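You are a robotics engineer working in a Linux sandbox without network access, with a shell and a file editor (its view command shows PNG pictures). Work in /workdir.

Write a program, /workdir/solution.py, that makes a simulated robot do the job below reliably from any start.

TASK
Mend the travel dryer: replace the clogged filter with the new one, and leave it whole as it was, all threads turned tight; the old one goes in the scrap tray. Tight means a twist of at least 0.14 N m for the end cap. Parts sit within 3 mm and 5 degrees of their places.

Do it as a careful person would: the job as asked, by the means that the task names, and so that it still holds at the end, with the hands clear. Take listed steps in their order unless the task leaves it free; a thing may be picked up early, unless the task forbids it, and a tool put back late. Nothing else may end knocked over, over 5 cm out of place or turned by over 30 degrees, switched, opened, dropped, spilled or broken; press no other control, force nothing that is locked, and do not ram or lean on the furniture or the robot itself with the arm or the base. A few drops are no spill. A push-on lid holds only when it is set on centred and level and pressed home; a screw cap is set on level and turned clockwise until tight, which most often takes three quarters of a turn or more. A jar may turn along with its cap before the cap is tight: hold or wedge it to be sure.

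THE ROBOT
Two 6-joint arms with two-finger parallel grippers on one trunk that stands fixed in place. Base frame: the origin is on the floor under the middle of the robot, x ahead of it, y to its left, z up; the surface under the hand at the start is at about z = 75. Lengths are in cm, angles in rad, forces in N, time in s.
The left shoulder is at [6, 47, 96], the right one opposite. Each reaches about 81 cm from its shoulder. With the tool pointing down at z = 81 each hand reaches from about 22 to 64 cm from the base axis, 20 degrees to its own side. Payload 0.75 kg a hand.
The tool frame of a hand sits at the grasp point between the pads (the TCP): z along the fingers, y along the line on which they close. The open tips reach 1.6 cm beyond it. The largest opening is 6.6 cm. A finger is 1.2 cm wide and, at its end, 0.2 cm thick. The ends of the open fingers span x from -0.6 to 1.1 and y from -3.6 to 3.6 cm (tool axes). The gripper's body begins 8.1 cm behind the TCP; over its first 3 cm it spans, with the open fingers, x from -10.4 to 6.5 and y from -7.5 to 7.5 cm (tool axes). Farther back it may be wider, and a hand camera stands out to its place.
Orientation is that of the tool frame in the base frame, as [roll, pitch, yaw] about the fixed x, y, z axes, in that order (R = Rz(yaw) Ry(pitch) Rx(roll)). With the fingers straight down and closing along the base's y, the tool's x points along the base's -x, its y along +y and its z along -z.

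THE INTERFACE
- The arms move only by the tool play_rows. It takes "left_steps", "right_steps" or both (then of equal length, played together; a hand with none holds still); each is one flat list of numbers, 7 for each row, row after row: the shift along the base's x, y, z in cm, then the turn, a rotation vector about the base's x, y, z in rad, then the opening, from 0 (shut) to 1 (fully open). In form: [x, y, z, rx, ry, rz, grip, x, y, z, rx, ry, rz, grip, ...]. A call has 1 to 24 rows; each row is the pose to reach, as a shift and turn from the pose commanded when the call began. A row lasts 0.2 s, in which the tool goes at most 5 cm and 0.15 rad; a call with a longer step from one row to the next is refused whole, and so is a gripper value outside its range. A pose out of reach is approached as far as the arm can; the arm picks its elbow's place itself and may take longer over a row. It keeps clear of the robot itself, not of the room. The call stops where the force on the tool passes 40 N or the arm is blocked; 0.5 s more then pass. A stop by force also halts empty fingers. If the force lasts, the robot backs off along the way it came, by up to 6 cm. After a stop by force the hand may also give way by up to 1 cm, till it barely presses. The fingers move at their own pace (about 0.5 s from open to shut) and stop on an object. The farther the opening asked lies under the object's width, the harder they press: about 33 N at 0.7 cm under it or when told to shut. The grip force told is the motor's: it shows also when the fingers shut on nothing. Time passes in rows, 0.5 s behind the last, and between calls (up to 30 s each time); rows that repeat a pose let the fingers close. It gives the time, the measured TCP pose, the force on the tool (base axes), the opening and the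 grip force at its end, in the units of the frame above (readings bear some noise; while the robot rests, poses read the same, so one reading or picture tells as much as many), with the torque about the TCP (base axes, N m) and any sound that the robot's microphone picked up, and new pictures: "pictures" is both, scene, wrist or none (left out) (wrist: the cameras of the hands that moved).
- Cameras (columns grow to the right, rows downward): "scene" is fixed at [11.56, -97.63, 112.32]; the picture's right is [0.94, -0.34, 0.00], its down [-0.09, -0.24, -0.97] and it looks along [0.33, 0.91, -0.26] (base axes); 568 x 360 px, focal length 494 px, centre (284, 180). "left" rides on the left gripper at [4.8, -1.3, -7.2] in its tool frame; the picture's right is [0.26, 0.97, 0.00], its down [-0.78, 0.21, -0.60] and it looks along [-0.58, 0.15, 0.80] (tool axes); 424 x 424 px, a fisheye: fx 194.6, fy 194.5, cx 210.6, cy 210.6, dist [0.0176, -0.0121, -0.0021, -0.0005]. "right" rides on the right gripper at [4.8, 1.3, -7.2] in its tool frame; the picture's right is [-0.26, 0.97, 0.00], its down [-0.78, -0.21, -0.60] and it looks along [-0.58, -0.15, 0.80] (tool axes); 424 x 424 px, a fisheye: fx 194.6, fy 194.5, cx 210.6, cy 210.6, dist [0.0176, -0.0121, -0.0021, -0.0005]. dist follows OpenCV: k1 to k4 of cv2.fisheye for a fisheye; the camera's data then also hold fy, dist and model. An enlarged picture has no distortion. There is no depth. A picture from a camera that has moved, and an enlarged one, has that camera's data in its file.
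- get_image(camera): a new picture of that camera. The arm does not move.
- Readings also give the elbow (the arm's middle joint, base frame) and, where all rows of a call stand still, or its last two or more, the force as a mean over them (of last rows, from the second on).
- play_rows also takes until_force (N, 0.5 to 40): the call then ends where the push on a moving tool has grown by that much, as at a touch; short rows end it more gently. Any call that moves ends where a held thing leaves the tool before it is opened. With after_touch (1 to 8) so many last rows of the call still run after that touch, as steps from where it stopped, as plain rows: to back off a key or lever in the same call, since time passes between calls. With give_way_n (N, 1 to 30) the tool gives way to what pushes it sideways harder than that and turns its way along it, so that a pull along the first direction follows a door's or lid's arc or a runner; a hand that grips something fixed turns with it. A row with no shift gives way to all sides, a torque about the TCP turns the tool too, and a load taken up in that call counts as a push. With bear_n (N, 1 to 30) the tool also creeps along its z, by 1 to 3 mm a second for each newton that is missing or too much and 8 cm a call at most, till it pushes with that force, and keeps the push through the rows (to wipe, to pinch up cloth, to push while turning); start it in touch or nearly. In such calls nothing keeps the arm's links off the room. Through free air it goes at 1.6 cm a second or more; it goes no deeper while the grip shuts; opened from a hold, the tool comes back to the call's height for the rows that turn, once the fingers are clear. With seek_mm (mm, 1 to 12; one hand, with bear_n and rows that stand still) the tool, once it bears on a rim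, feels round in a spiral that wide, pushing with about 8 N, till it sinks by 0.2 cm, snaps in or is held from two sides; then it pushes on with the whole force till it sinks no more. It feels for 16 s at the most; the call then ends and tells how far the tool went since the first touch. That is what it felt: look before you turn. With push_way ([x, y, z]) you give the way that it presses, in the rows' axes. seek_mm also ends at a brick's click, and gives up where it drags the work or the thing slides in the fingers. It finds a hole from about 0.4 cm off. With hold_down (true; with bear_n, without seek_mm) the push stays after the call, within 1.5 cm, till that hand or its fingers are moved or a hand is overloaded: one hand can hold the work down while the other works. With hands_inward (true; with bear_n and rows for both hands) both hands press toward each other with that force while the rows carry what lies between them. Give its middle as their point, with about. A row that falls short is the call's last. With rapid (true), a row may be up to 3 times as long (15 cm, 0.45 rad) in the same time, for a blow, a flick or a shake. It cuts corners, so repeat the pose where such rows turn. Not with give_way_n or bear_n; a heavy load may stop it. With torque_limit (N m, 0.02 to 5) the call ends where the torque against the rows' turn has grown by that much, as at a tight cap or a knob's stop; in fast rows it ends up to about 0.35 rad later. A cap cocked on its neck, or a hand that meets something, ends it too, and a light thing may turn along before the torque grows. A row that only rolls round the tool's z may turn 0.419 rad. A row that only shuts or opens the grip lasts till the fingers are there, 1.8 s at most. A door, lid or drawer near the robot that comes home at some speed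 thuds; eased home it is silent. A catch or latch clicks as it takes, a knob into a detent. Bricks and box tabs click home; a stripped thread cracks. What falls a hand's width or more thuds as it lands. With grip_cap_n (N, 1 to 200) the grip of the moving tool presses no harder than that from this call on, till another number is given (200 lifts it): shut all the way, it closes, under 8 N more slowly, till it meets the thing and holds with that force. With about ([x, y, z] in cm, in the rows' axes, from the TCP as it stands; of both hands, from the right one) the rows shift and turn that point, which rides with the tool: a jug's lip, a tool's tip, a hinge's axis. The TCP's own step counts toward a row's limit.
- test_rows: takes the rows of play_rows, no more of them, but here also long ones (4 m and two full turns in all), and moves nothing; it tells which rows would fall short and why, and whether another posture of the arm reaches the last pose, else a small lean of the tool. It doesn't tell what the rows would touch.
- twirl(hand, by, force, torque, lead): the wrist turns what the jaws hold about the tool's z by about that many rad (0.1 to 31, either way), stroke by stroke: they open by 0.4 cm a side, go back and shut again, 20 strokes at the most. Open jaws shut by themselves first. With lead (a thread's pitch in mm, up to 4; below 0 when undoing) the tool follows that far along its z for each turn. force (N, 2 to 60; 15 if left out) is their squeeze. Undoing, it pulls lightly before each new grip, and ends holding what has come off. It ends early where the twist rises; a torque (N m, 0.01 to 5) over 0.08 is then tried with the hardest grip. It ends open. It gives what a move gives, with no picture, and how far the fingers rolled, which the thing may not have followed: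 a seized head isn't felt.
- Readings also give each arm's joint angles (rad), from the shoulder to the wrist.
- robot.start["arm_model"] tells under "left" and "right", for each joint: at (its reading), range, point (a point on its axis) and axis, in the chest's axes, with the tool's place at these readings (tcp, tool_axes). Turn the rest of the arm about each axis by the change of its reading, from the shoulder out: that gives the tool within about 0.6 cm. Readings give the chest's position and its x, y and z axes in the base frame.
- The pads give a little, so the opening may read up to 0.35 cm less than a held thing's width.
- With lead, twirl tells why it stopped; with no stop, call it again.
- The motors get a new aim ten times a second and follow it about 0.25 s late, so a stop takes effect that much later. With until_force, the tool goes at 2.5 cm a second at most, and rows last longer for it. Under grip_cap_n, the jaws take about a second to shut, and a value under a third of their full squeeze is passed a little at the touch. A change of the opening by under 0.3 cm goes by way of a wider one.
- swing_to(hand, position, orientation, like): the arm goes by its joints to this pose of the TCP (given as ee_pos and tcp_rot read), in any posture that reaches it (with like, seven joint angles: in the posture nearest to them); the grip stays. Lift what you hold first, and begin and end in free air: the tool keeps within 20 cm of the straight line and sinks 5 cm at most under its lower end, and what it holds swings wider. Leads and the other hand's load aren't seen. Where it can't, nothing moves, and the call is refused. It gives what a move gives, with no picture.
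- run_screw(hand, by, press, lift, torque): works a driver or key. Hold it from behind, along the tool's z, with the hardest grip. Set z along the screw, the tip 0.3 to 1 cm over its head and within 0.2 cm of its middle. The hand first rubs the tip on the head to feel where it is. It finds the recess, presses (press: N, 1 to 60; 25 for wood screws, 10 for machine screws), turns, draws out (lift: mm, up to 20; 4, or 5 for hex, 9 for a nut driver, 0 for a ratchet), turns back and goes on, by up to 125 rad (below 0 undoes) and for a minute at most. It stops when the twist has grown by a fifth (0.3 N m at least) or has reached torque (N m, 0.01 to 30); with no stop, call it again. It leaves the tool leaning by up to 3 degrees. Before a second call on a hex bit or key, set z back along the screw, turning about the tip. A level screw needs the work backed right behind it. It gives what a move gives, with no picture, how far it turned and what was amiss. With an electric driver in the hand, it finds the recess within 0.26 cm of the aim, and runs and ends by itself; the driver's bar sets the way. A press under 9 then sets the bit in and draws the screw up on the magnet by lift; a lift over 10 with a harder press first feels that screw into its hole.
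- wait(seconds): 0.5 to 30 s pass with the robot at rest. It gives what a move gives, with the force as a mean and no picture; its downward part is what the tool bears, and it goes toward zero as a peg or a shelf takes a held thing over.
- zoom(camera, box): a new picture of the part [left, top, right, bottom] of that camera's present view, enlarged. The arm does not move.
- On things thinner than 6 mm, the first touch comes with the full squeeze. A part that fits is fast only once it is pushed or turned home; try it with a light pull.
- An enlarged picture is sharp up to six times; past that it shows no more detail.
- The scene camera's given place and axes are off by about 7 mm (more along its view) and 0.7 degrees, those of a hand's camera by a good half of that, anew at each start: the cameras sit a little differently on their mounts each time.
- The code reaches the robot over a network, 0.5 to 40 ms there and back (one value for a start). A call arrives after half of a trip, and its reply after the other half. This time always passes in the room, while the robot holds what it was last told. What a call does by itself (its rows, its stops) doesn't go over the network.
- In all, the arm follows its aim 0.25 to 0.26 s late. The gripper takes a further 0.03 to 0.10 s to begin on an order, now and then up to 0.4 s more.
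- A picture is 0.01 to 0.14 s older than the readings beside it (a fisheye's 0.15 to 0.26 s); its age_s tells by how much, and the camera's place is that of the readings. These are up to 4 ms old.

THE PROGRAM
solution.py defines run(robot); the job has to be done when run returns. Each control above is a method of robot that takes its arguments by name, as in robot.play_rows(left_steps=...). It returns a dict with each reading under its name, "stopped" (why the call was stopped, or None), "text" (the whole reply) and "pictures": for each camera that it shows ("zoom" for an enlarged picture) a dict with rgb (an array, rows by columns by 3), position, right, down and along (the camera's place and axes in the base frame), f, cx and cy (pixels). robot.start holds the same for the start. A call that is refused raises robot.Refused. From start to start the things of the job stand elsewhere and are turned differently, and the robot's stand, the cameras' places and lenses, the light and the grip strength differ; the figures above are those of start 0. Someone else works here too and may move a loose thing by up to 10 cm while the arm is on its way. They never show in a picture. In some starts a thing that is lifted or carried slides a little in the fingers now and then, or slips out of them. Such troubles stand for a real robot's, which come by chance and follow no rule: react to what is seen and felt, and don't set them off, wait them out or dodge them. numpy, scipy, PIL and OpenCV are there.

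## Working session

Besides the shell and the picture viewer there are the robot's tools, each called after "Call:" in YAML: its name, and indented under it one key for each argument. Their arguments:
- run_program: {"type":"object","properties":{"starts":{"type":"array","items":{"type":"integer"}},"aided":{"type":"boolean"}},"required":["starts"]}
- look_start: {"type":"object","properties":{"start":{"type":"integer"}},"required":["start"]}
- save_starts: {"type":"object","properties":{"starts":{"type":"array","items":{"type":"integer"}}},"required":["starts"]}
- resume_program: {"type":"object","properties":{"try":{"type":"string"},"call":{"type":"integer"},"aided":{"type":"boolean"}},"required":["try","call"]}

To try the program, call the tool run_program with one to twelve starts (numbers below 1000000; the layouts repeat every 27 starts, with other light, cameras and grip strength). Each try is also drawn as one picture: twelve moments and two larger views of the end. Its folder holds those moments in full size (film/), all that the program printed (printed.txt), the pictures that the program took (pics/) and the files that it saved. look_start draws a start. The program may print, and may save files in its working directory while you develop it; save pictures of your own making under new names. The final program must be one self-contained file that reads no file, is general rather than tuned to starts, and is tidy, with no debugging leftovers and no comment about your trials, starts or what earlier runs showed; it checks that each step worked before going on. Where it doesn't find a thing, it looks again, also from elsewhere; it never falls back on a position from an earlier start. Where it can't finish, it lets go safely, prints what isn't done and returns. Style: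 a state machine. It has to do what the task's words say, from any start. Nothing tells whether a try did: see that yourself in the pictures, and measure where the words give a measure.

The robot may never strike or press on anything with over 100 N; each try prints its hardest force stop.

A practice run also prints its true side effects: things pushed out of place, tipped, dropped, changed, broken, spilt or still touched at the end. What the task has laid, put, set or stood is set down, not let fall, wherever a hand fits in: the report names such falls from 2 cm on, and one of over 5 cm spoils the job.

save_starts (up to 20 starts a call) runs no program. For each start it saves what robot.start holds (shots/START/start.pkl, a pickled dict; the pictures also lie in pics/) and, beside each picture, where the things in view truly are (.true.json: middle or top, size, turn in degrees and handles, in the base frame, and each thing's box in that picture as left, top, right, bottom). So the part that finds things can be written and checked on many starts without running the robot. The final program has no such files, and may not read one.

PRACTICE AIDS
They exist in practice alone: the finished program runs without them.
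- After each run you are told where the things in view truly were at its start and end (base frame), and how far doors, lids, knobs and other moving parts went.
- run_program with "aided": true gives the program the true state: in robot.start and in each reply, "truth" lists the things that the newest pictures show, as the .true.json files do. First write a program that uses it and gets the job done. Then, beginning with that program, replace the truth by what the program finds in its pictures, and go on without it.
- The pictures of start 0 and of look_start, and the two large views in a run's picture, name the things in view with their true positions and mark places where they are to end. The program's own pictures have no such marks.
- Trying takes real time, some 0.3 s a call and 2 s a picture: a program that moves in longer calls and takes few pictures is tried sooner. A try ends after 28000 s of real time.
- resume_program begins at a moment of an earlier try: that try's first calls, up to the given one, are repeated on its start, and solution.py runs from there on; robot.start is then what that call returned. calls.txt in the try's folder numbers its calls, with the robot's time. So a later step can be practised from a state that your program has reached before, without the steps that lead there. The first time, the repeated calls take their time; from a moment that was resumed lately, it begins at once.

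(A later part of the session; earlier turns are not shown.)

Call:
run_program:
  starts: [312,1015,4068,11116,27074,81103,210003,324052,540054,809974,899994,139]

```text
start 312: the program ran to its end; ended at 435 s after 223 calls; force stops 0; side effects: none; picture: runs/030_start312/film.png
truly, at the start (base frame, cm): cordless travel dryer middle [28.0, -0.3, 83.4], turned -60.0 degrees; new filter middle [26.9, 21.0, 76.5], turned -61.0 degrees; end cap middle [26.0, 3.0, 92.5], turned -60.0 degrees; scrap tray top [29.3, -26.8, 75.4], turned -64.0 degrees; scrap tray middle [29.3, -26.8, 76.4], turned -64.0 degrees; sponge middle [50.0, 20.0, 76.6]; brush-cleaning rake middle [50.1, 3.0, 75.7], turned 10.0 degrees; old toothbrush middle [51.0, -3.5, 75.8], turned -10.0 degrees
truly, at the end (base frame, cm): cordless travel dryer middle [27.9, -0.2, 83.4], turned -60.0 degrees; new filter middle [26.9, 21.0, 76.5], turned -61.0 degrees; mesh cage middle [36.8, 22.1, 75.9], turned -94.0 degrees; end cap middle [29.2, 29.4, 76.7], turned 51.0 degrees; clogged filter middle [25.9, 3.2, 91.9], turned -50.0 degrees; scrap tray top [29.3, -26.8, 75.4], turned -64.0 degrees; scrap tray middle [29.3, -26.8, 76.4], turned -64.0 degrees; hair dryer plug middle [52.8, 42.5, 79.1], turned -90.0 degrees; sponge middle [50.0, 20.0, 76.6]; spray bottle trigger middle [65.3, 44.5, 97.5], turned to -0.0 degrees (shut 0.0, open 20.0); dryer leaflet middle [66.5, -28.5, 88.3], turned -90.0 degrees
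truly, parts that move: spray bottle trigger turns from 0 (shut) to 20 (open) degrees: -0 at the start, -0 to -0 on the way, -0 at the end; hair dryer switch slides from 0 (shut) to 24 (open) mm: -0 at the start, -0 to -0 on the way, -0 at the end
#129 Trouble: the filter in the neck is not where it was
#158 Trouble: the filter in the neck is not where it was
#188 Trouble: the filter in the neck is not where it was
#217 Trouble: the filter in the neck is not where it was
#223 Not done: remove old filter, scrap old filter, insert new filter, put cage back, put cap back, tighten cap, finish

start 1015: the program ran to its end; ended at 540 s after 286 calls; force stops 0; side effects: none; picture: runs/030_start1015/film.png
truly, at the start (base frame, cm): cordless travel dryer middle [36.8, 8.9, 83.4], turned -80.0 degrees; new filter middle [41.3, 30.9, 76.5], turned -112.0 degrees; end cap middle [36.1, 12.8, 92.5], turned -80.0 degrees; scrap tray top [37.2, -11.5, 75.4], turned -103.0 degrees; scrap tray middle [37.2, -11.5, 76.4], turned -103.0 degrees; spray bottle trigger middle [70.3, 54.5, 97.5], turned to -0.0 degrees (shut 0.0, open 20.0); sponge middle [55.0, 30.0, 76.6]; hair dryer plug middle [57.8, 52.5, 79.1], turned -90.0 degrees; old toothbrush middle [56.0, 6.5, 75.8], turned -10.0 degrees; brush-cleaning rake middle [55.1, 13.0, 75.7], turned 10.0 degrees
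truly, at the end (base frame, cm): cordless travel dryer middle [36.1, 9.4, 83.4], turned -78.0 degrees; end cap middle [35.2, 13.2, 92.5], turned 22.0 degrees; clogged filter middle [37.7, -11.3, 76.9], turned -43.0 degrees; scrap tray top [37.2, -11.5, 75.4], turned -103.0 degrees; scrap tray middle [37.2, -11.5, 76.4], turned -103.0 degrees; sponge middle [55.0, 30.0, 76.6]; brush-cleaning rake middle [55.1, 13.0, 75.7], turned 10.0 degrees; hair dryer plug middle [57.8, 52.5, 79.1], turned -90.0 degrees
truly, parts that move: spray bottle trigger turns from 0 (shut) to 20 (open) degrees: -0 at the start, -0 to -0 on the way, -0 at the end; hair dryer switch slides from 0 (shut) to 24 (open) mm: -0 at the start, -0 to -0 on the way, -0 at the end
#286 Done

start 4068: the program ran to its end; ended at 516 s after 260 calls; force stops 0; side effects: none; picture: runs/030_start4068/film.png
truly, at the start (base frame, cm): cordless travel dryer middle [31.2, 3.7, 83.4], turned -88.0 degrees; new filter middle [28.1, 21.0, 76.5], turned 20.0 degrees; end cap middle [31.1, 7.6, 92.5], turned -88.0 degrees; scrap tray top [31.6, -19.6, 75.4], turned -112.0 degrees; scrap tray middle [31.6, -19.6, 76.4], turned -112.0 degrees; old toothbrush middle [51.0, 1.5, 75.8], turned -10.0 degrees; sponge middle [50.0, 25.0, 76.6]; brush-cleaning rake middle [50.1, 8.0, 75.7], turned 10.0 degrees; lilac hairbrush middle [55.6, 16.0, 76.4], turned 3.0 degrees
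truly, at the end (base frame, cm): cordless travel dryer middle [30.5, 4.1, 83.4], turned -87.0 degrees; end cap middle [30.3, 8.0, 92.5], turned 53.0 degrees; clogged filter middle [31.8, -19.5, 76.9], turned -46.0 degrees; scrap tray top [31.6, -19.6, 75.4], turned -112.0 degrees; scrap tray middle [31.6, -19.6, 76.4], turned -112.0 degrees; sponge middle [50.0, 25.0, 76.6]; hair dryer plug middle [52.8, 47.5, 79.1], turned -90.0 degrees; spray bottle trigger middle [65.3, 49.5, 97.5], turned to -0.0 degrees (shut 0.0, open 20.0); dryer leaflet middle [66.5, -23.5, 88.3], turned -90.0 degrees; brush-cleaning rake middle [50.1, 8.0, 75.7], turned 10.0 degrees; lilac hairbrush middle [55.6, 16.0, 76.4], turned 3.0 degrees
truly, parts that move: spray bottle trigger turns from 0 (shut) to 20 (open) degrees: -0 at the start, -0 to -0 on the way, -0 at the end; hair dryer switch slides from 0 (shut) to 24 (open) mm: -0 at the start, -0 to -0 on the way, -0 at the end
#260 Done

start 11116: the program ran to its end; ended at 524 s after 266 calls; force stops 0; side effects: none; picture: runs/030_start11116/film.png
truly, at the start (base frame, cm): cordless travel dryer middle [36.4, 7.9, 83.4], turned -93.0 degrees; new filter middle [41.4, 24.6, 76.5], turned -98.0 degrees; end cap middle [36.6, 11.7, 92.5], turned -93.0 degrees; scrap tray top [41.1, -17.7, 75.4], turned -61.0 degrees; scrap tray middle [41.1, -17.7, 76.4], turned -61.0 degrees; sponge middle [55.0, 30.0, 76.6]; brush-cleaning rake middle [55.1, 13.0, 75.7], turned 10.0 degrees; lilac hairbrush middle [60.6, 21.0, 76.4], turned 3.0 degrees; old toothbrush middle [56.0, 6.5, 75.8], turned -10.0 degrees; hair dryer plug middle [57.8, 52.5, 79.1], turned -90.0 degrees; plastic cup middle [70.5,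 30.0, 80.0], turned -90.0 degrees
truly, at the end (base frame, cm): cordless travel dryer middle [35.2, 8.5, 83.4], turned -92.0 degrees; end cap middle [35.3, 12.4, 92.5], turned 17.0 degrees; clogged filter middle [41.6, -17.8, 76.9], turned -46.0 degrees; scrap tray top [41.1, -17.7, 75.4], turned -61.0 degrees; scrap tray middle [41.1, -17.7, 76.4], turned -61.0 degrees; sponge middle [55.0, 30.0, 76.6]; brush-cleaning rake middle [55.1, 13.0, 75.7], turned 10.0 degrees; hair dryer plug middle [57.8, 52.5, 79.1], turned -90.0 degrees
truly, parts that move: spray bottle trigger turns from 0 (shut) to 20 (open) degrees: -0 at the start, -0 to -0 on the way, -0 at the end; hair dryer switch slides from 0 (shut) to 24 (open) mm: -0 at the start, -0 to -0 on the way, -0 at the end
#266 Done

start 27074: the program ran to its end; ended at 528 s after 277 calls; force stops 0; side effects: none; picture: runs/030_start27074/film.png
truly, at the start (base frame, cm): cordless travel dryer middle [31.8, 11.8, 83.4], turned -77.0 degrees; new filter middle [30.1, 30.8, 76.5], turned -141.0 degrees; end cap middle [30.9, 15.6, 92.5], turned -77.0 degrees; scrap tray top [34.5, -12.1, 75.4], turned -109.0 degrees; pink hairbrush middle [62.9, -51.8, 76.4], turned -5.0 degrees; mint hairbrush middle [62.6, -39.8, 76.4], turned 6.0 degrees; flat hair tangle middle [66.7, -39.5, 78.2]; long hair tangle middle [67.4, -51.7, 78.2]; round hair tangle middle [70.6, -38.8, 78.2]; small hair tangle middle [71.6, -52.6, 78.2]; scrap tray middle [34.5, -12.1, 76.4], turned -109.0 degrees
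truly, at the end (base frame, cm): cordless travel dryer middle [31.1, 12.2, 83.4], turned -76.0 degrees; end cap middle [30.2, 16.0, 92.5], turned 48.0 degrees; clogged filter middle [34.7, -11.6, 76.9], turned -48.0 degrees; scrap tray top [34.5, -12.1, 75.4], turned -109.0 degrees; scrap tray middle [34.5, -12.1, 76.4], turned -109.0 degrees; sponge middle [50.0, 35.0, 76.6]; brush-cleaning rake middle [50.1, 18.0, 75.7], turned 10.0 degrees; lilac hairbrush middle [55.6, 26.0, 76.4], turned 3.0 degrees; old toothbrush middle [51.0, 11.5, 75.8], turned -10.0 degrees; hair dryer plug middle [52.8, 57.5, 79.1], turned -90.0 degrees
truly, parts that move: spray bottle trigger turns from 0 (shut) to 20 (open) degrees: -0 at the start, -0 to -0 on the way, -0 at the end; hair dryer switch slides from 0 (shut) to 24 (open) mm: -0 at the start, -0 to -0 on the way, -0 at the end
#277 Done

start 81103: the program ran to its end; ended at 533 s after 277 calls; force stops 0; side effects: none; picture: runs/030_start81103/film.png
truly, at the start (base frame, cm): cordless travel dryer middle [35.3, 6.5, 83.4], turned -104.0 degrees; new filter middle [40.2, 25.7, 76.5], turned 86.0 degrees; end cap middle [36.2, 10.3, 92.5], turned -104.0 degrees; scrap tray top [35.9, -14.0, 75.4], turned -66.0 degrees; scrap tray middle [35.9, -14.0, 76.4], turned -66.0 degrees; old toothbrush middle [56.0, 6.5, 75.8], turned -10.0 degrees; sponge middle [55.0, 30.0, 76.6]; brush-cleaning rake middle [55.1, 13.0, 75.7], turned 10.0 degrees
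truly, at the end (base frame, cm): cordless travel dryer middle [35.2, 6.6, 83.4], turned -103.0 degrees; end cap middle [36.0, 10.4, 92.5], turned -1.0 degrees; clogged filter middle [36.1, -14.2, 76.9], turned -156.0 degrees; scrap tray top [36.0, -13.9, 75.4], turned -66.0 degrees; scrap tray middle [36.0, -13.9, 76.4], turned -66.0 degrees; sponge middle [55.0, 30.0, 76.6]; brush-cleaning rake middle [55.1, 13.0, 75.7], turned 10.0 degrees
truly, parts that move: spray bottle trigger turns from 0 (shut) to 20 (open) degrees: -0 at the start, -0 to -0 on the way, -0 at the end; centre table drawer slides from 0 (shut) to 344 (open) mm: 0 at the start, 0 to 0 on the way, 0 at the end; top left table drawer slides from 0 (shut) to 344 (open) mm: 0 at the start, 0 to 0 on the way, 0 at the end; hair dryer switch slides from 0 (shut) to 24 (open) mm: -0 at the start, -0 to -0 on the way, -0 at the end; middle left table drawer slides from 0 (shut) to 344 (open) mm: 0 at the start, 0 to 0 on the way, 0 at the end
#277 Done

start 210003: the program ran to its end; ended at 511 s after 264 calls; force stops 0; side effects: none; picture: runs/030_start210003/film.png
truly, at the start (base frame, cm): cordless travel dryer middle [24.9, 9.6, 83.4], turned -104.0 degrees; new filter middle [31.1, 28.7, 76.5], turned 22.0 degrees; end cap middle [25.8, 13.4, 92.5], turned -104.0 degrees; scrap tray top [34.7, -16.1, 75.4], turned -79.0 degrees; scrap tray middle [34.7, -16.1, 76.4], turned -79.0 degrees; old toothbrush middle [51.0, 6.5, 75.8], turned -10.0 degrees; brush-cleaning rake middle [50.1, 13.0, 75.7], turned 10.0 degrees
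truly, at the end (base frame, cm): cordless travel dryer middle [24.1, 10.0, 83.4], turned -103.0 degrees; end cap middle [24.9, 13.8, 92.5], turned 29.0 degrees; clogged filter middle [35.1, -15.7, 76.9], turned -89.0 degrees; scrap tray top [34.7, -16.1, 75.4], turned -79.0 degrees; scrap tray middle [34.7, -16.1, 76.4], turned -79.0 degrees; sponge middle [50.0, 30.0, 76.6]; hair dryer plug middle [52.8, 52.5, 79.1], turned -90.0 degrees; brush-cleaning rake middle [50.1, 13.0, 75.7], turned 10.0 degrees; lilac hairbrush middle [55.6, 21.0, 76.4], turned 3.0 degrees; spray bottle trigger middle [65.3, 54.5, 97.5], turned to -0.0 degrees (shut 0.0, open 20.0); plastic cup middle [65.5, 30.0, 80.0], turned -90.0 degrees; old toothbrush middle [51.0, 6.5, 75.8], turned -10.0 degrees; dryer leaflet middle [67.3, -18.6, 88.3], turned -90.0 degrees
truly, parts that move: spray bottle trigger turns from 0 (shut) to 20 (open) degrees: -0 at the start, -0 to -0 on the way, -0 at the end; hair dryer switch slides from 0 (shut) to 24 (open) mm: -0 at the start, -0 to -0 on the way, -0 at the end
#264 Done

start 324052: the program ran to its end; ended at 510 s after 263 calls; force stops 0; side effects: none; picture: runs/030_start324052/film.png
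truly, at the start (base frame, cm): cordless travel dryer middle [32.6, 9.4, 83.4], turned -86.0 degrees; new filter middle [31.0, 28.5, 76.5], turned 12.0 degrees; end cap middle [32.3, 13.3, 92.5], turned -86.0 degrees; scrap tray top [35.3, -14.0, 75.4], turned -65.0 degrees; scrap tray middle [35.3, -14.0, 76.4], turned -65.0 degrees; old toothbrush middle [51.0, 6.5, 75.8], turned -10.0 degrees; brush-cleaning rake middle [50.1, 13.0, 75.7], turned 10.0 degrees; sponge middle [50.0, 30.0, 76.6]
truly, at the end (base frame, cm): cordless travel dryer middle [32.2, 9.9, 83.4], turned -85.0 degrees; end cap middle [31.8, 13.8, 92.5], turned 71.0 degrees; clogged filter middle [35.8, -13.9, 76.9], turned -140.0 degrees; scrap tray top [35.3, -14.0, 75.4], turned -65.0 degrees; scrap tray middle [35.3, -14.0, 76.4], turned -65.0 degrees; sponge middle [50.0, 30.0, 76.6]; hair dryer plug middle [52.8, 52.5, 79.1], turned -90.0 degrees; brush-cleaning rake middle [50.1, 13.0, 75.7], turned 10.0 degrees; lilac hairbrush middle [55.6, 21.0, 76.4], turned 3.0 degrees; spray bottle trigger middle [65.3, 54.5, 97.5], turned to -0.0 degrees (shut 0.0, open 20.0); dryer leaflet middle [66.5, -18.5, 88.3], turned -90.0 degrees; plastic cup middle [65.5, 30.0, 80.0], turned -90.0 degrees; old toothbrush middle [51.0, 6.5, 75.8], turned -10.0 degrees
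truly, parts that move: spray bottle trigger turns from 0 (shut) to 20 (open) degrees: -0 at the start, -0 to -0 on the way, -0 at the end; hair dryer switch slides from 0 (shut) to 24 (open) mm: -0 at the start, -0 to -0 on the way, -0 at the end
#263 Done

start 540054: the program ran to its end; ended at 532 s after 272 calls; force stops 0; side effects: none; picture: runs/030_start540054/film.png
truly, at the start (base frame, cm): cordless travel dryer middle [28.4, 1.4, 83.4], turned -80.0 degrees; new filter middle [37.6, 24.1, 76.5], turned -123.0 degrees; end cap middle [27.7, 5.2, 92.5], turned -80.0 degrees; scrap tray top [39.0, -20.8, 75.4], turned -61.0 degrees; scrap tray middle [39.0, -20.8, 76.4], turned -61.0 degrees; sponge middle [50.0, 20.0, 76.6]; old toothbrush middle [51.0, -3.5, 75.8], turned -10.0 degrees; brush-cleaning rake middle [50.1, 3.0, 75.7], turned 10.0 degrees; lilac hairbrush middle [55.6, 11.0, 76.4], turned 3.0 degrees; hair dryer plug middle [52.8, 42.5, 79.1], turned -90.0 degrees; spray bottle trigger middle [65.3, 44.5, 97.5], turned to -0.0 degrees (shut 0.0, open 20.0)
truly, at the end (base frame, cm): cordless travel dryer middle [28.1, 1.6, 83.4], turned -80.0 degrees; end cap middle [27.4, 5.4, 92.5], turned 31.0 degrees; clogged filter middle [39.8, -20.9, 76.9], turned -73.0 degrees; scrap tray top [39.0, -20.7, 75.4], turned -61.0 degrees; scrap tray middle [39.0, -20.7, 76.4], turned -61.0 degrees; hair dryer plug middle [52.8, 42.5, 79.1], turned -90.0 degrees; sponge middle [50.0, 20.0, 76.6]; dryer leaflet middle [66.5, -28.5, 88.3], turned -90.0 degrees
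truly, parts that move: spray bottle trigger turns from 0 (shut) to 20 (open) degrees: -0 at the start, -0 to -0 on the way, -0 at the end; hair dryer switch slides from 0 (shut) to 24 (open) mm: -0 at the start, -0 to -0 on the way, -0 at the end
#272 Done

start 809974: the program ran to its end; ended at 498 s after 264 calls; force stops 0; side effects: none; picture: runs/030_start809974/film.png
truly, at the start (base frame, cm): cordless travel dryer middle [29.1, -0.6, 83.4], turned -128.0 degrees; new filter middle [26.1, 15.6, 76.5], turned -76.0 degrees; end cap middle [31.5, 2.5, 92.5], turned -128.0 degrees; scrap tray top [31.1, -22.4, 75.4], turned -68.0 degrees; sponge middle [50.0, 20.0, 76.6]; scrap tray middle [31.1, -22.4, 76.4], turned -68.0 degrees; brush-cleaning rake middle [50.1, 3.0, 75.7], turned 10.0 degrees; lilac hairbrush middle [55.6, 11.0, 76.4], turned 3.0 degrees; old toothbrush middle [51.0, -3.5, 75.8], turned -10.0 degrees; plastic cup middle [65.5, 20.0, 80.0], turned -90.0 degrees
truly, at the end (base frame, cm): cordless travel dryer middle [28.9, -0.4, 83.4], turned -126.0 degrees; end cap middle [31.2, 2.8, 92.5], turned 8.0 degrees; clogged filter middle [31.3, -22.1, 76.9], turned -81.0 degrees; scrap tray top [31.1, -22.4, 75.4], turned -68.0 degrees; scrap tray middle [31.1, -22.4, 76.4], turned -68.0 degrees; sponge middle [50.0, 20.0, 76.6]; spray bottle trigger middle [65.3, 44.5, 97.5], turned to -0.0 degrees (shut 0.0, open 20.0); dryer leaflet middle [66.5, -28.5, 88.3], turned -90.0 degrees
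truly, parts that move: spray bottle trigger turns from 0 (shut) to 20 (open) degrees: -0 at the start, -0 to -0 on the way, -0 at the end; hair dryer switch slides from 0 (shut) to 24 (open) mm: -0 at the start, -0 to -0 on the way, -0 at the end
#264 Done

start 899994: the program ran to its end; ended at 630 s after 345 calls; force stops 0; side effects: none; picture: runs/030_start899994/film.png
truly, at the start (base frame, cm): cordless travel dryer middle [28.7, -2.5, 83.4], turned -131.0 degrees; new filter middle [37.1, 15.0, 76.5], turned 44.0 degrees; end cap middle [31.3, 0.4, 92.5], turned -131.0 degrees; scrap tray top [31.5, -26.4, 75.4], turned -114.0 degrees; scrap tray middle [31.5, -26.4, 76.4], turned -114.0 degrees; dryer leaflet middle [66.5, -28.5, 88.3], turned -90.0 degrees; old toothbrush middle [51.0, -3.5, 75.8], turned -10.0 degrees; sponge middle [50.0, 20.0, 76.6]; brush-cleaning rake middle [50.1, 3.0, 75.7], turned 10.0 degrees; lilac hairbrush middle [55.6, 11.0, 76.4], turned 3.0 degrees
truly, at the end (base frame, cm): cordless travel dryer middle [28.3, -2.6, 83.4], turned -128.0 degrees; end cap middle [30.7, 0.4, 92.5], turned -23.0 degrees; clogged filter middle [31.9, -26.5, 76.9], turned -89.0 degrees; scrap tray top [31.5, -26.4, 75.4], turned -114.0 degrees; scrap tray middle [31.5, -26.4, 76.4], turned -114.0 degrees; hair dryer plug middle [52.8, 42.5, 79.1], turned -90.0 degrees; sponge middle [50.0, 20.0, 76.6]; spray bottle trigger middle [65.3, 44.5, 97.5], turned to -0.0 degrees (shut 0.0, open 20.0); dryer leaflet middle [66.5, -28.5, 88.3], turned -90.0 degrees
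truly, parts that move: spray bottle trigger turns from 0 (shut) to 20 (open) degrees: -0 at the start, -0 to -0 on the way, -0 at the end; hair dryer switch slides from 0 (shut) to 24 (open) mm: -0 at the start, -0 to -0 on the way, -0 at the end
#130 Trouble: the filter in the neck is not where it was
#244 Trouble: the end cap is not under the left hand
#345 Done

start 139: the program ran to its end; ended at 507 s after 257 calls; force stops 0; side effects: none; picture: runs/030_start139/film.png
truly, at the start (base frame, cm): cordless travel dryer middle [33.2, 4.5, 83.4], turned -66.0 degrees; new filter middle [37.3, 31.8, 76.5], turned 52.0 degrees; end cap middle [31.6, 8.1, 92.5], turned -66.0 degrees; scrap tray top [47.2, -17.0, 75.4], turned -77.0 degrees; scrap tray middle [47.2, -17.0, 76.4], turned -77.0 degrees; old toothbrush middle [56.0, 1.5, 75.8], turned -10.0 degrees; sponge middle [55.0, 25.0, 76.6]; brush-cleaning rake middle [55.1, 8.0, 75.7], turned 10.0 degrees; hair dryer plug middle [57.8, 47.5, 79.1], turned -90.0 degrees
truly, at the end (base frame, cm): cordless travel dryer middle [32.4, 5.3, 83.4], turned -62.0 degrees; end cap middle [30.6, 8.8, 92.5], turned 25.0 degrees; clogged filter middle [47.8, -15.9, 76.9], turned -88.0 degrees; scrap tray top [47.2, -16.9, 75.4], turned -77.0 degrees; scrap tray middle [47.2, -16.9, 76.4], turned -77.0 degrees; sponge middle [55.0, 25.0, 76.6]; hair dryer plug middle [57.8, 47.5, 79.1], turned -90.0 degrees
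truly, parts that move: spray bottle trigger turns from 0 (shut) to 20 (open) degrees: -0 at the start, -0 to -0 on the way, -0 at the end; hair dryer switch slides from 0 (shut) to 24 (open) mm: -0 at the start, -0 to -0 on the way, -0 at the end; centre table drawer slides from 0 (shut) to 344 (open) mm: 0 at the start, 0 to 0 on the way, 0 at the end; top left table drawer slides from 0 (shut) to 344 (open) mm: 0 at the start, 0 to 0 on the way, 0 at the end
#257 Done
```

```bash
cd /workdir; ls; ls src tools; wc -l src/*.py; ls runs | tail -30
```

```text
__pycache__
pics
runs
shots
solution.py
src
start0
tools
src:
a_geom.py
b_arm.py
base0.py
c_vision.py
d_things.py
dbg.py
e_eye.py
exp1.py
exp10.py
exp11.py
exp12.py
exp2.py
exp3.py
exp4.py
exp5.py
exp6.py
exp7.py
exp8.py
exp9.py
expc.py
f_hand.py
g_bench.py
h_moves.py
i_job.py

tools:
b.sh
calls.py
capfit0.py
dev.py
digest.py
dryertest.py
fitfinger.py
fits.py
kin.py
layouts.py
mont.py
moved.py
pics.sh
refit.py
robust.py
slides.py
sub.py
vis0.py
   70 src/a_geom.py
  169 src/b_arm.py
   65 src/base0.py
  258 src/c_vision.py
  211 src/d_things.py
  105 src/dbg.py
   62 src/e_eye.py
   28 src/exp1.py
   25 src/exp10.py
    3 src/exp11.py
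   17 src/exp12.py
   23 src/exp2.py
   15 src/exp3.py
   10 src/exp4.py
   14 src/exp5.py
   32 src/exp6.py
   27 src/exp7.py
   18 src/exp8.py
   18 src/exp9.py
   51 src/expc.py
  155 src/f_hand.py
  165 src/g_bench.py
  234 src/h_moves.py
  173 src/i_job.py
 1948 total
024_start5
024_start7
025_start21
026_start21
027_start21
028_start21
029_start11
029_start17
029_start21
029_start29
029_start33
029_start34
029_start35
029_start37
029_start39
029_start40
029_start5
029_start53
030_start1015
030_start11116
030_start139
030_start210003
030_start27074
030_start312
030_start324052
030_start4068
030_start540054
030_start809974
030_start81103
030_start899994
```

```bash
cd /workdir; cat src/a_geom.py src/b_arm.py
```

```text
import copy
import math

import cv2
import numpy as np
from scipy.spatial.transform import Rotation

UP = np.array([0.0, 0.0, 1.0])
TOOL_DOWN = np.diag([-1.0, 1.0, -1.0])
LEVEL = np.eye(3)
FULL_OPENING = 6.62
TABLE = 75.0


class Trouble(Exception):
    """A step did not work and cannot be put right."""


def turn(vector):
    return Rotation.from_rotvec(vector).as_matrix()


def turn_vector(matrix):
    return Rotation.from_matrix(matrix).as_rotvec()


def norm(vector):
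    return float(np.linalg.norm(vector))


def unit(vectors):
    return vectors / (np.linalg.norm(vectors, axis=-1, keepdims=True) + 1e-12)


def swing(a, b):
    """Rotation vector of the shortest turn from direction a to direction b."""
    across = np.cross(unit(a), unit(b))
    return unit(across) * math.atan2(norm(across), float(unit(a) @ unit(b)))


def degrees_between(a, b):
    return math.degrees(norm(swing(a, b)))


def heading(angle):
    return np.array([math.cos(angle), math.sin(angle), 0.0])


def bearing(vector):
    return math.atan2(vector[1], vector[0])


def at_height(point, height):
    return np.array([point[0], point[1], height])


def apart(a, b):
    """Distance as seen from above."""
    return norm(np.subtract(a[:2], b[:2]))


def pointing(yaw, lean=0.0):
    """A tool that points down and leans out toward yaw, with its camera behind it."""
    return turn(UP * yaw) @ turn([0, -lean, 0]) @ TOOL_DOWN


def wrap(angle):
    return (angle + math.pi) % (2 * math.pi) - math.pi


class Link:
    """The connection to the robot, with its newest readings."""

    def __init__(self, robot):
        self.robot = robot
        self.readings = dict(robot.start)

    def call(self, control, **arguments):
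        try:
            reply = getattr(self.robot, control)(**arguments)
        except self.robot.Refused as refusal:
            raise Trouble(f"the robot refused a call: {refusal}") from refusal
        self.readings.update(reply)
        return reply


class Arm:
    """One arm. Its moves make up for the play that friction gives each joint, and its
    rotation is the read one times a correction that is learnt from upright things."""

    JOINTS = [0, 1, 3, 4, 5, 6]
    PLAY = np.array([3.5, 8.7, 5.2, 0.6, 0.0, 3.7]) * 1e-3
    HAND_LENGTH = 20.0
    WRIST_REACH = 58.0

    def __init__(self, link, side):
        self.link, self.side = link, side
        model = link.readings["arm_model"][side]
        chest = np.array(link.readings["chest position"])
        chest_axes = np.array(link.readings["chest axes"]).T
        self.zero = np.array(model["at"])[self.JOINTS]
        self.limits = np.array(model["range"])[self.JOINTS]
        self.points = chest + np.array(model["point"])[self.JOINTS] @ chest_axes.T
        self.axes = unit(np.array(model["axis"])[self.JOINTS] @ chest_axes.T)
        self.tcp = chest + chest_axes @ model["tcp"]
        self.tool_axes = turn(turn_vector(chest_axes @ np.array(model["tool_axes"]).T))
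        self.shoulder = self.points[1]
        self.correction = LEVEL
        self.grip = 1.0

    def reading(self, name):
        return np.array(self.link.readings[f"{self.side}_{name}"], float)

    @property
    def position(self):
        return self.reading("ee_pos")

    @property
    def rotation(self):
        return self.correction @ Rotation.from_euler("xyz", self.reading("tcp_rot")).as_matrix()

    @property
    def angles(self):
        return self.reading("joint angles")[self.JOINTS]

    @property
    def opening(self):
        return float(self.reading("gripper_width"))

    def forward(self, angles):
        """Position, rotation and Jacobian of the tool at these joint angles."""
        rotation, shift, axes, points = LEVEL, np.zeros(3), [], []
        for axis, point, joint in zip(self.axes, self.points, turn(self.axes * (angles - self.zero)[:, None])):
            axes.append(rotation @ axis)
            points.append(rotation @ point + shift)
            shift = shift + rotation @ (point - joint @ point)
            rotation = rotation @ joint
        position = rotation @ self.tcp + shift
        jacobian = np.vstack([np.cross(axes, position - points).T, self.correction @ np.transpose(axes)])
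        return position, self.correction @ rotation @ self.tool_axes, jacobian

    def inverse(self, position, rotation, angles, rounds=4):
        weight = np.array([0.03, 0.03, 0.03, 1, 1, 1])
        for _ in range(rounds):
            here, turned, jacobian = self.forward(angles)
            error = np.r_[position - here, turn_vector(rotation @ turned.T)] * weight
            jacobian = jacobian * weight[:, None]
            step = np.linalg.solve(jacobian.T @ jacobian + 1e-4 * np.eye(6), jacobian.T @ error)
            angles = angles + step / max(1.0, abs(step).max() / 0.4)
        return angles

    def posture(self, position, rotation, wrist=(0.0, 1.2)):
        """Joint angles for a pose, sought from these two wrist angles; None if out of reach."""
        if self.stretch(position, rotation) > self.WRIST_REACH + 1.0:
            return None
        swivel = bearing(position - self.shoulder) - bearing(self.tcp - self.shoulder)
        seed = np.array([self.zero[0] + swivel * self.axes[0, 2], 0.4, 1.6, *wrist, 0.0])
        turned = self.forward(seed)[1]
        seed[5] = turn_vector(rotation @ turned.T) @ self.forward(seed)[2][3:, 5]
        angles = self.inverse(position, rotation, seed, 25)
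        angles[[3, 5]] = wrap(angles[[3, 5]])
        allowed = (angles > self.limits[:, 0] + 0.08).all() and (angles < self.limits[:, 1] - 0.08).all()
        return angles if allowed and norm(self.forward(angles)[0] - position) < 0.2 else None

    def stretch(self, position, rotation):
        return norm(position - self.HAND_LENGTH * rotation[:, 2] - self.shoulder)

    def strain(self, position, rotation):
        """Zero at an easy pose; it grows out of reach, and where the wrist is so straight that it must whirl."""
        angles = self.posture(position, rotation)
        beyond = max(0.0, self.stretch(position, rotation) - self.WRIST_REACH)
        return beyond + (1.5 if angles is None else 5 * max(0.0, 0.45 - abs(angles[4])))

    def eased(self, position, rotation):
        """The rotation, leaning outward as far as the arm needs to reach the position."""
        step = turn(0.04 * unit(np.cross(position - self.shoulder, UP)))
        for _ in range(20):
            if self.stretch(position, rotation) > self.WRIST_REACH:
                rotation = step @ rotation
        return rotation

    def play(self, rows, **options):
        flat = [float(value) for row in rows for value in (*row[:3], *(row[3:] @ self.correction), self.grip)]
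        return self.link.call("play_rows", **{self.side + "_steps": flat}, **options)

    def stand(self, count, **options):
        return self.play(np.zeros((count, 6)), **options)

    def glide(self, position, rotation, pace=3.0, spin_pace=0.1, settle=3, **options):
        """One straight move; it ends with each joint in the middle of its play."""
        start, turned = self.position, self.rotation
        shift, spin = position - start, turn_vector(rotation @ turned.T)
        count = min(20, max(1, math.ceil(norm(shift) / pace), math.ceil(norm(spin) / spin_pace)))
        share = min(1.0, 3.8 * count / (norm(shift) + 1e-9), 1.1 * spin_pace * count / (norm(spin) + 1e-9))
        angles, slack, rows = self.inverse(start, turned, self.angles), np.zeros(6), []

        def row(part, lead):
            return np.r_[shift * part + lead[:3], turn_vector(turn(lead[3:]) @ turn(spin * part))]

        for part in np.arange(1, count + 1) * share / count:
            ahead = self.inverse(start + shift * part, turn(spin * part) @ turned, angles, 3)
            slack = np.clip(slack + (ahead - angles) * self.PLAY / 1e-3, -self.PLAY, self.PLAY)
            angles = ahead
            rows.append(row(part, self.forward(ahead)[2] @ slack))
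        return self.play(rows + [rows[-1]] * settle + [row(share, np.zeros(6))], **options)

    def off(self, position, rotation):
        """How far the tool is from a pose, in cm; a degree counts as a millimetre."""
        return max(norm(position - self.position), 0.1 * math.degrees(norm(turn_vector(rotation @ self.rotation.T))))

    def move(self, position, rotation=None, within=0.5, pace=3.0, tries=4):
        """Moves straight to a pose through free air."""
        rotation = self.rotation if rotation is None else rotation
        for _ in range(tries):
            if self.off(position, rotation) < within:
                break
            if self.glide(position, rotation, pace, settle=3 if within < 1 else 1)["stopped"]:
                break
        if self.off(position, rotation) > within + 1.2:
            raise Trouble(f"the {self.side} hand did not get to {np.round(position)}")

    def roll_to(self, angle):
        """Rolls the tool about its own axis till the last joint stands at this angle."""
        axis, way = self.forward(self.angles)[2][3:, 5], angle - self.angles[5]
        count = math.ceil(abs(way) / 0.38)
        if count:
            self.play([np.r_[0, 0, 0, axis * way * part / count] for part in range(1, count + 1)])

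    def swing_to(self, position, rotation, angles):
        """Goes to a pose by the joints, into the posture that these angles give."""
        orientation = Rotation.from_matrix(self.correction.T @ rotation).as_euler("xyz")
        self.link.call("swing_to", hand=self.side, position=position.tolist(), orientation=orientation.tolist(),
                       like=np.insert(angles, 2, 0.0).tolist())

    def set_opening(self, opening, **options):
        self.grip = float(np.clip(opening / FULL_OPENING, 0, 1))
        return self.stand(3, **options)
```

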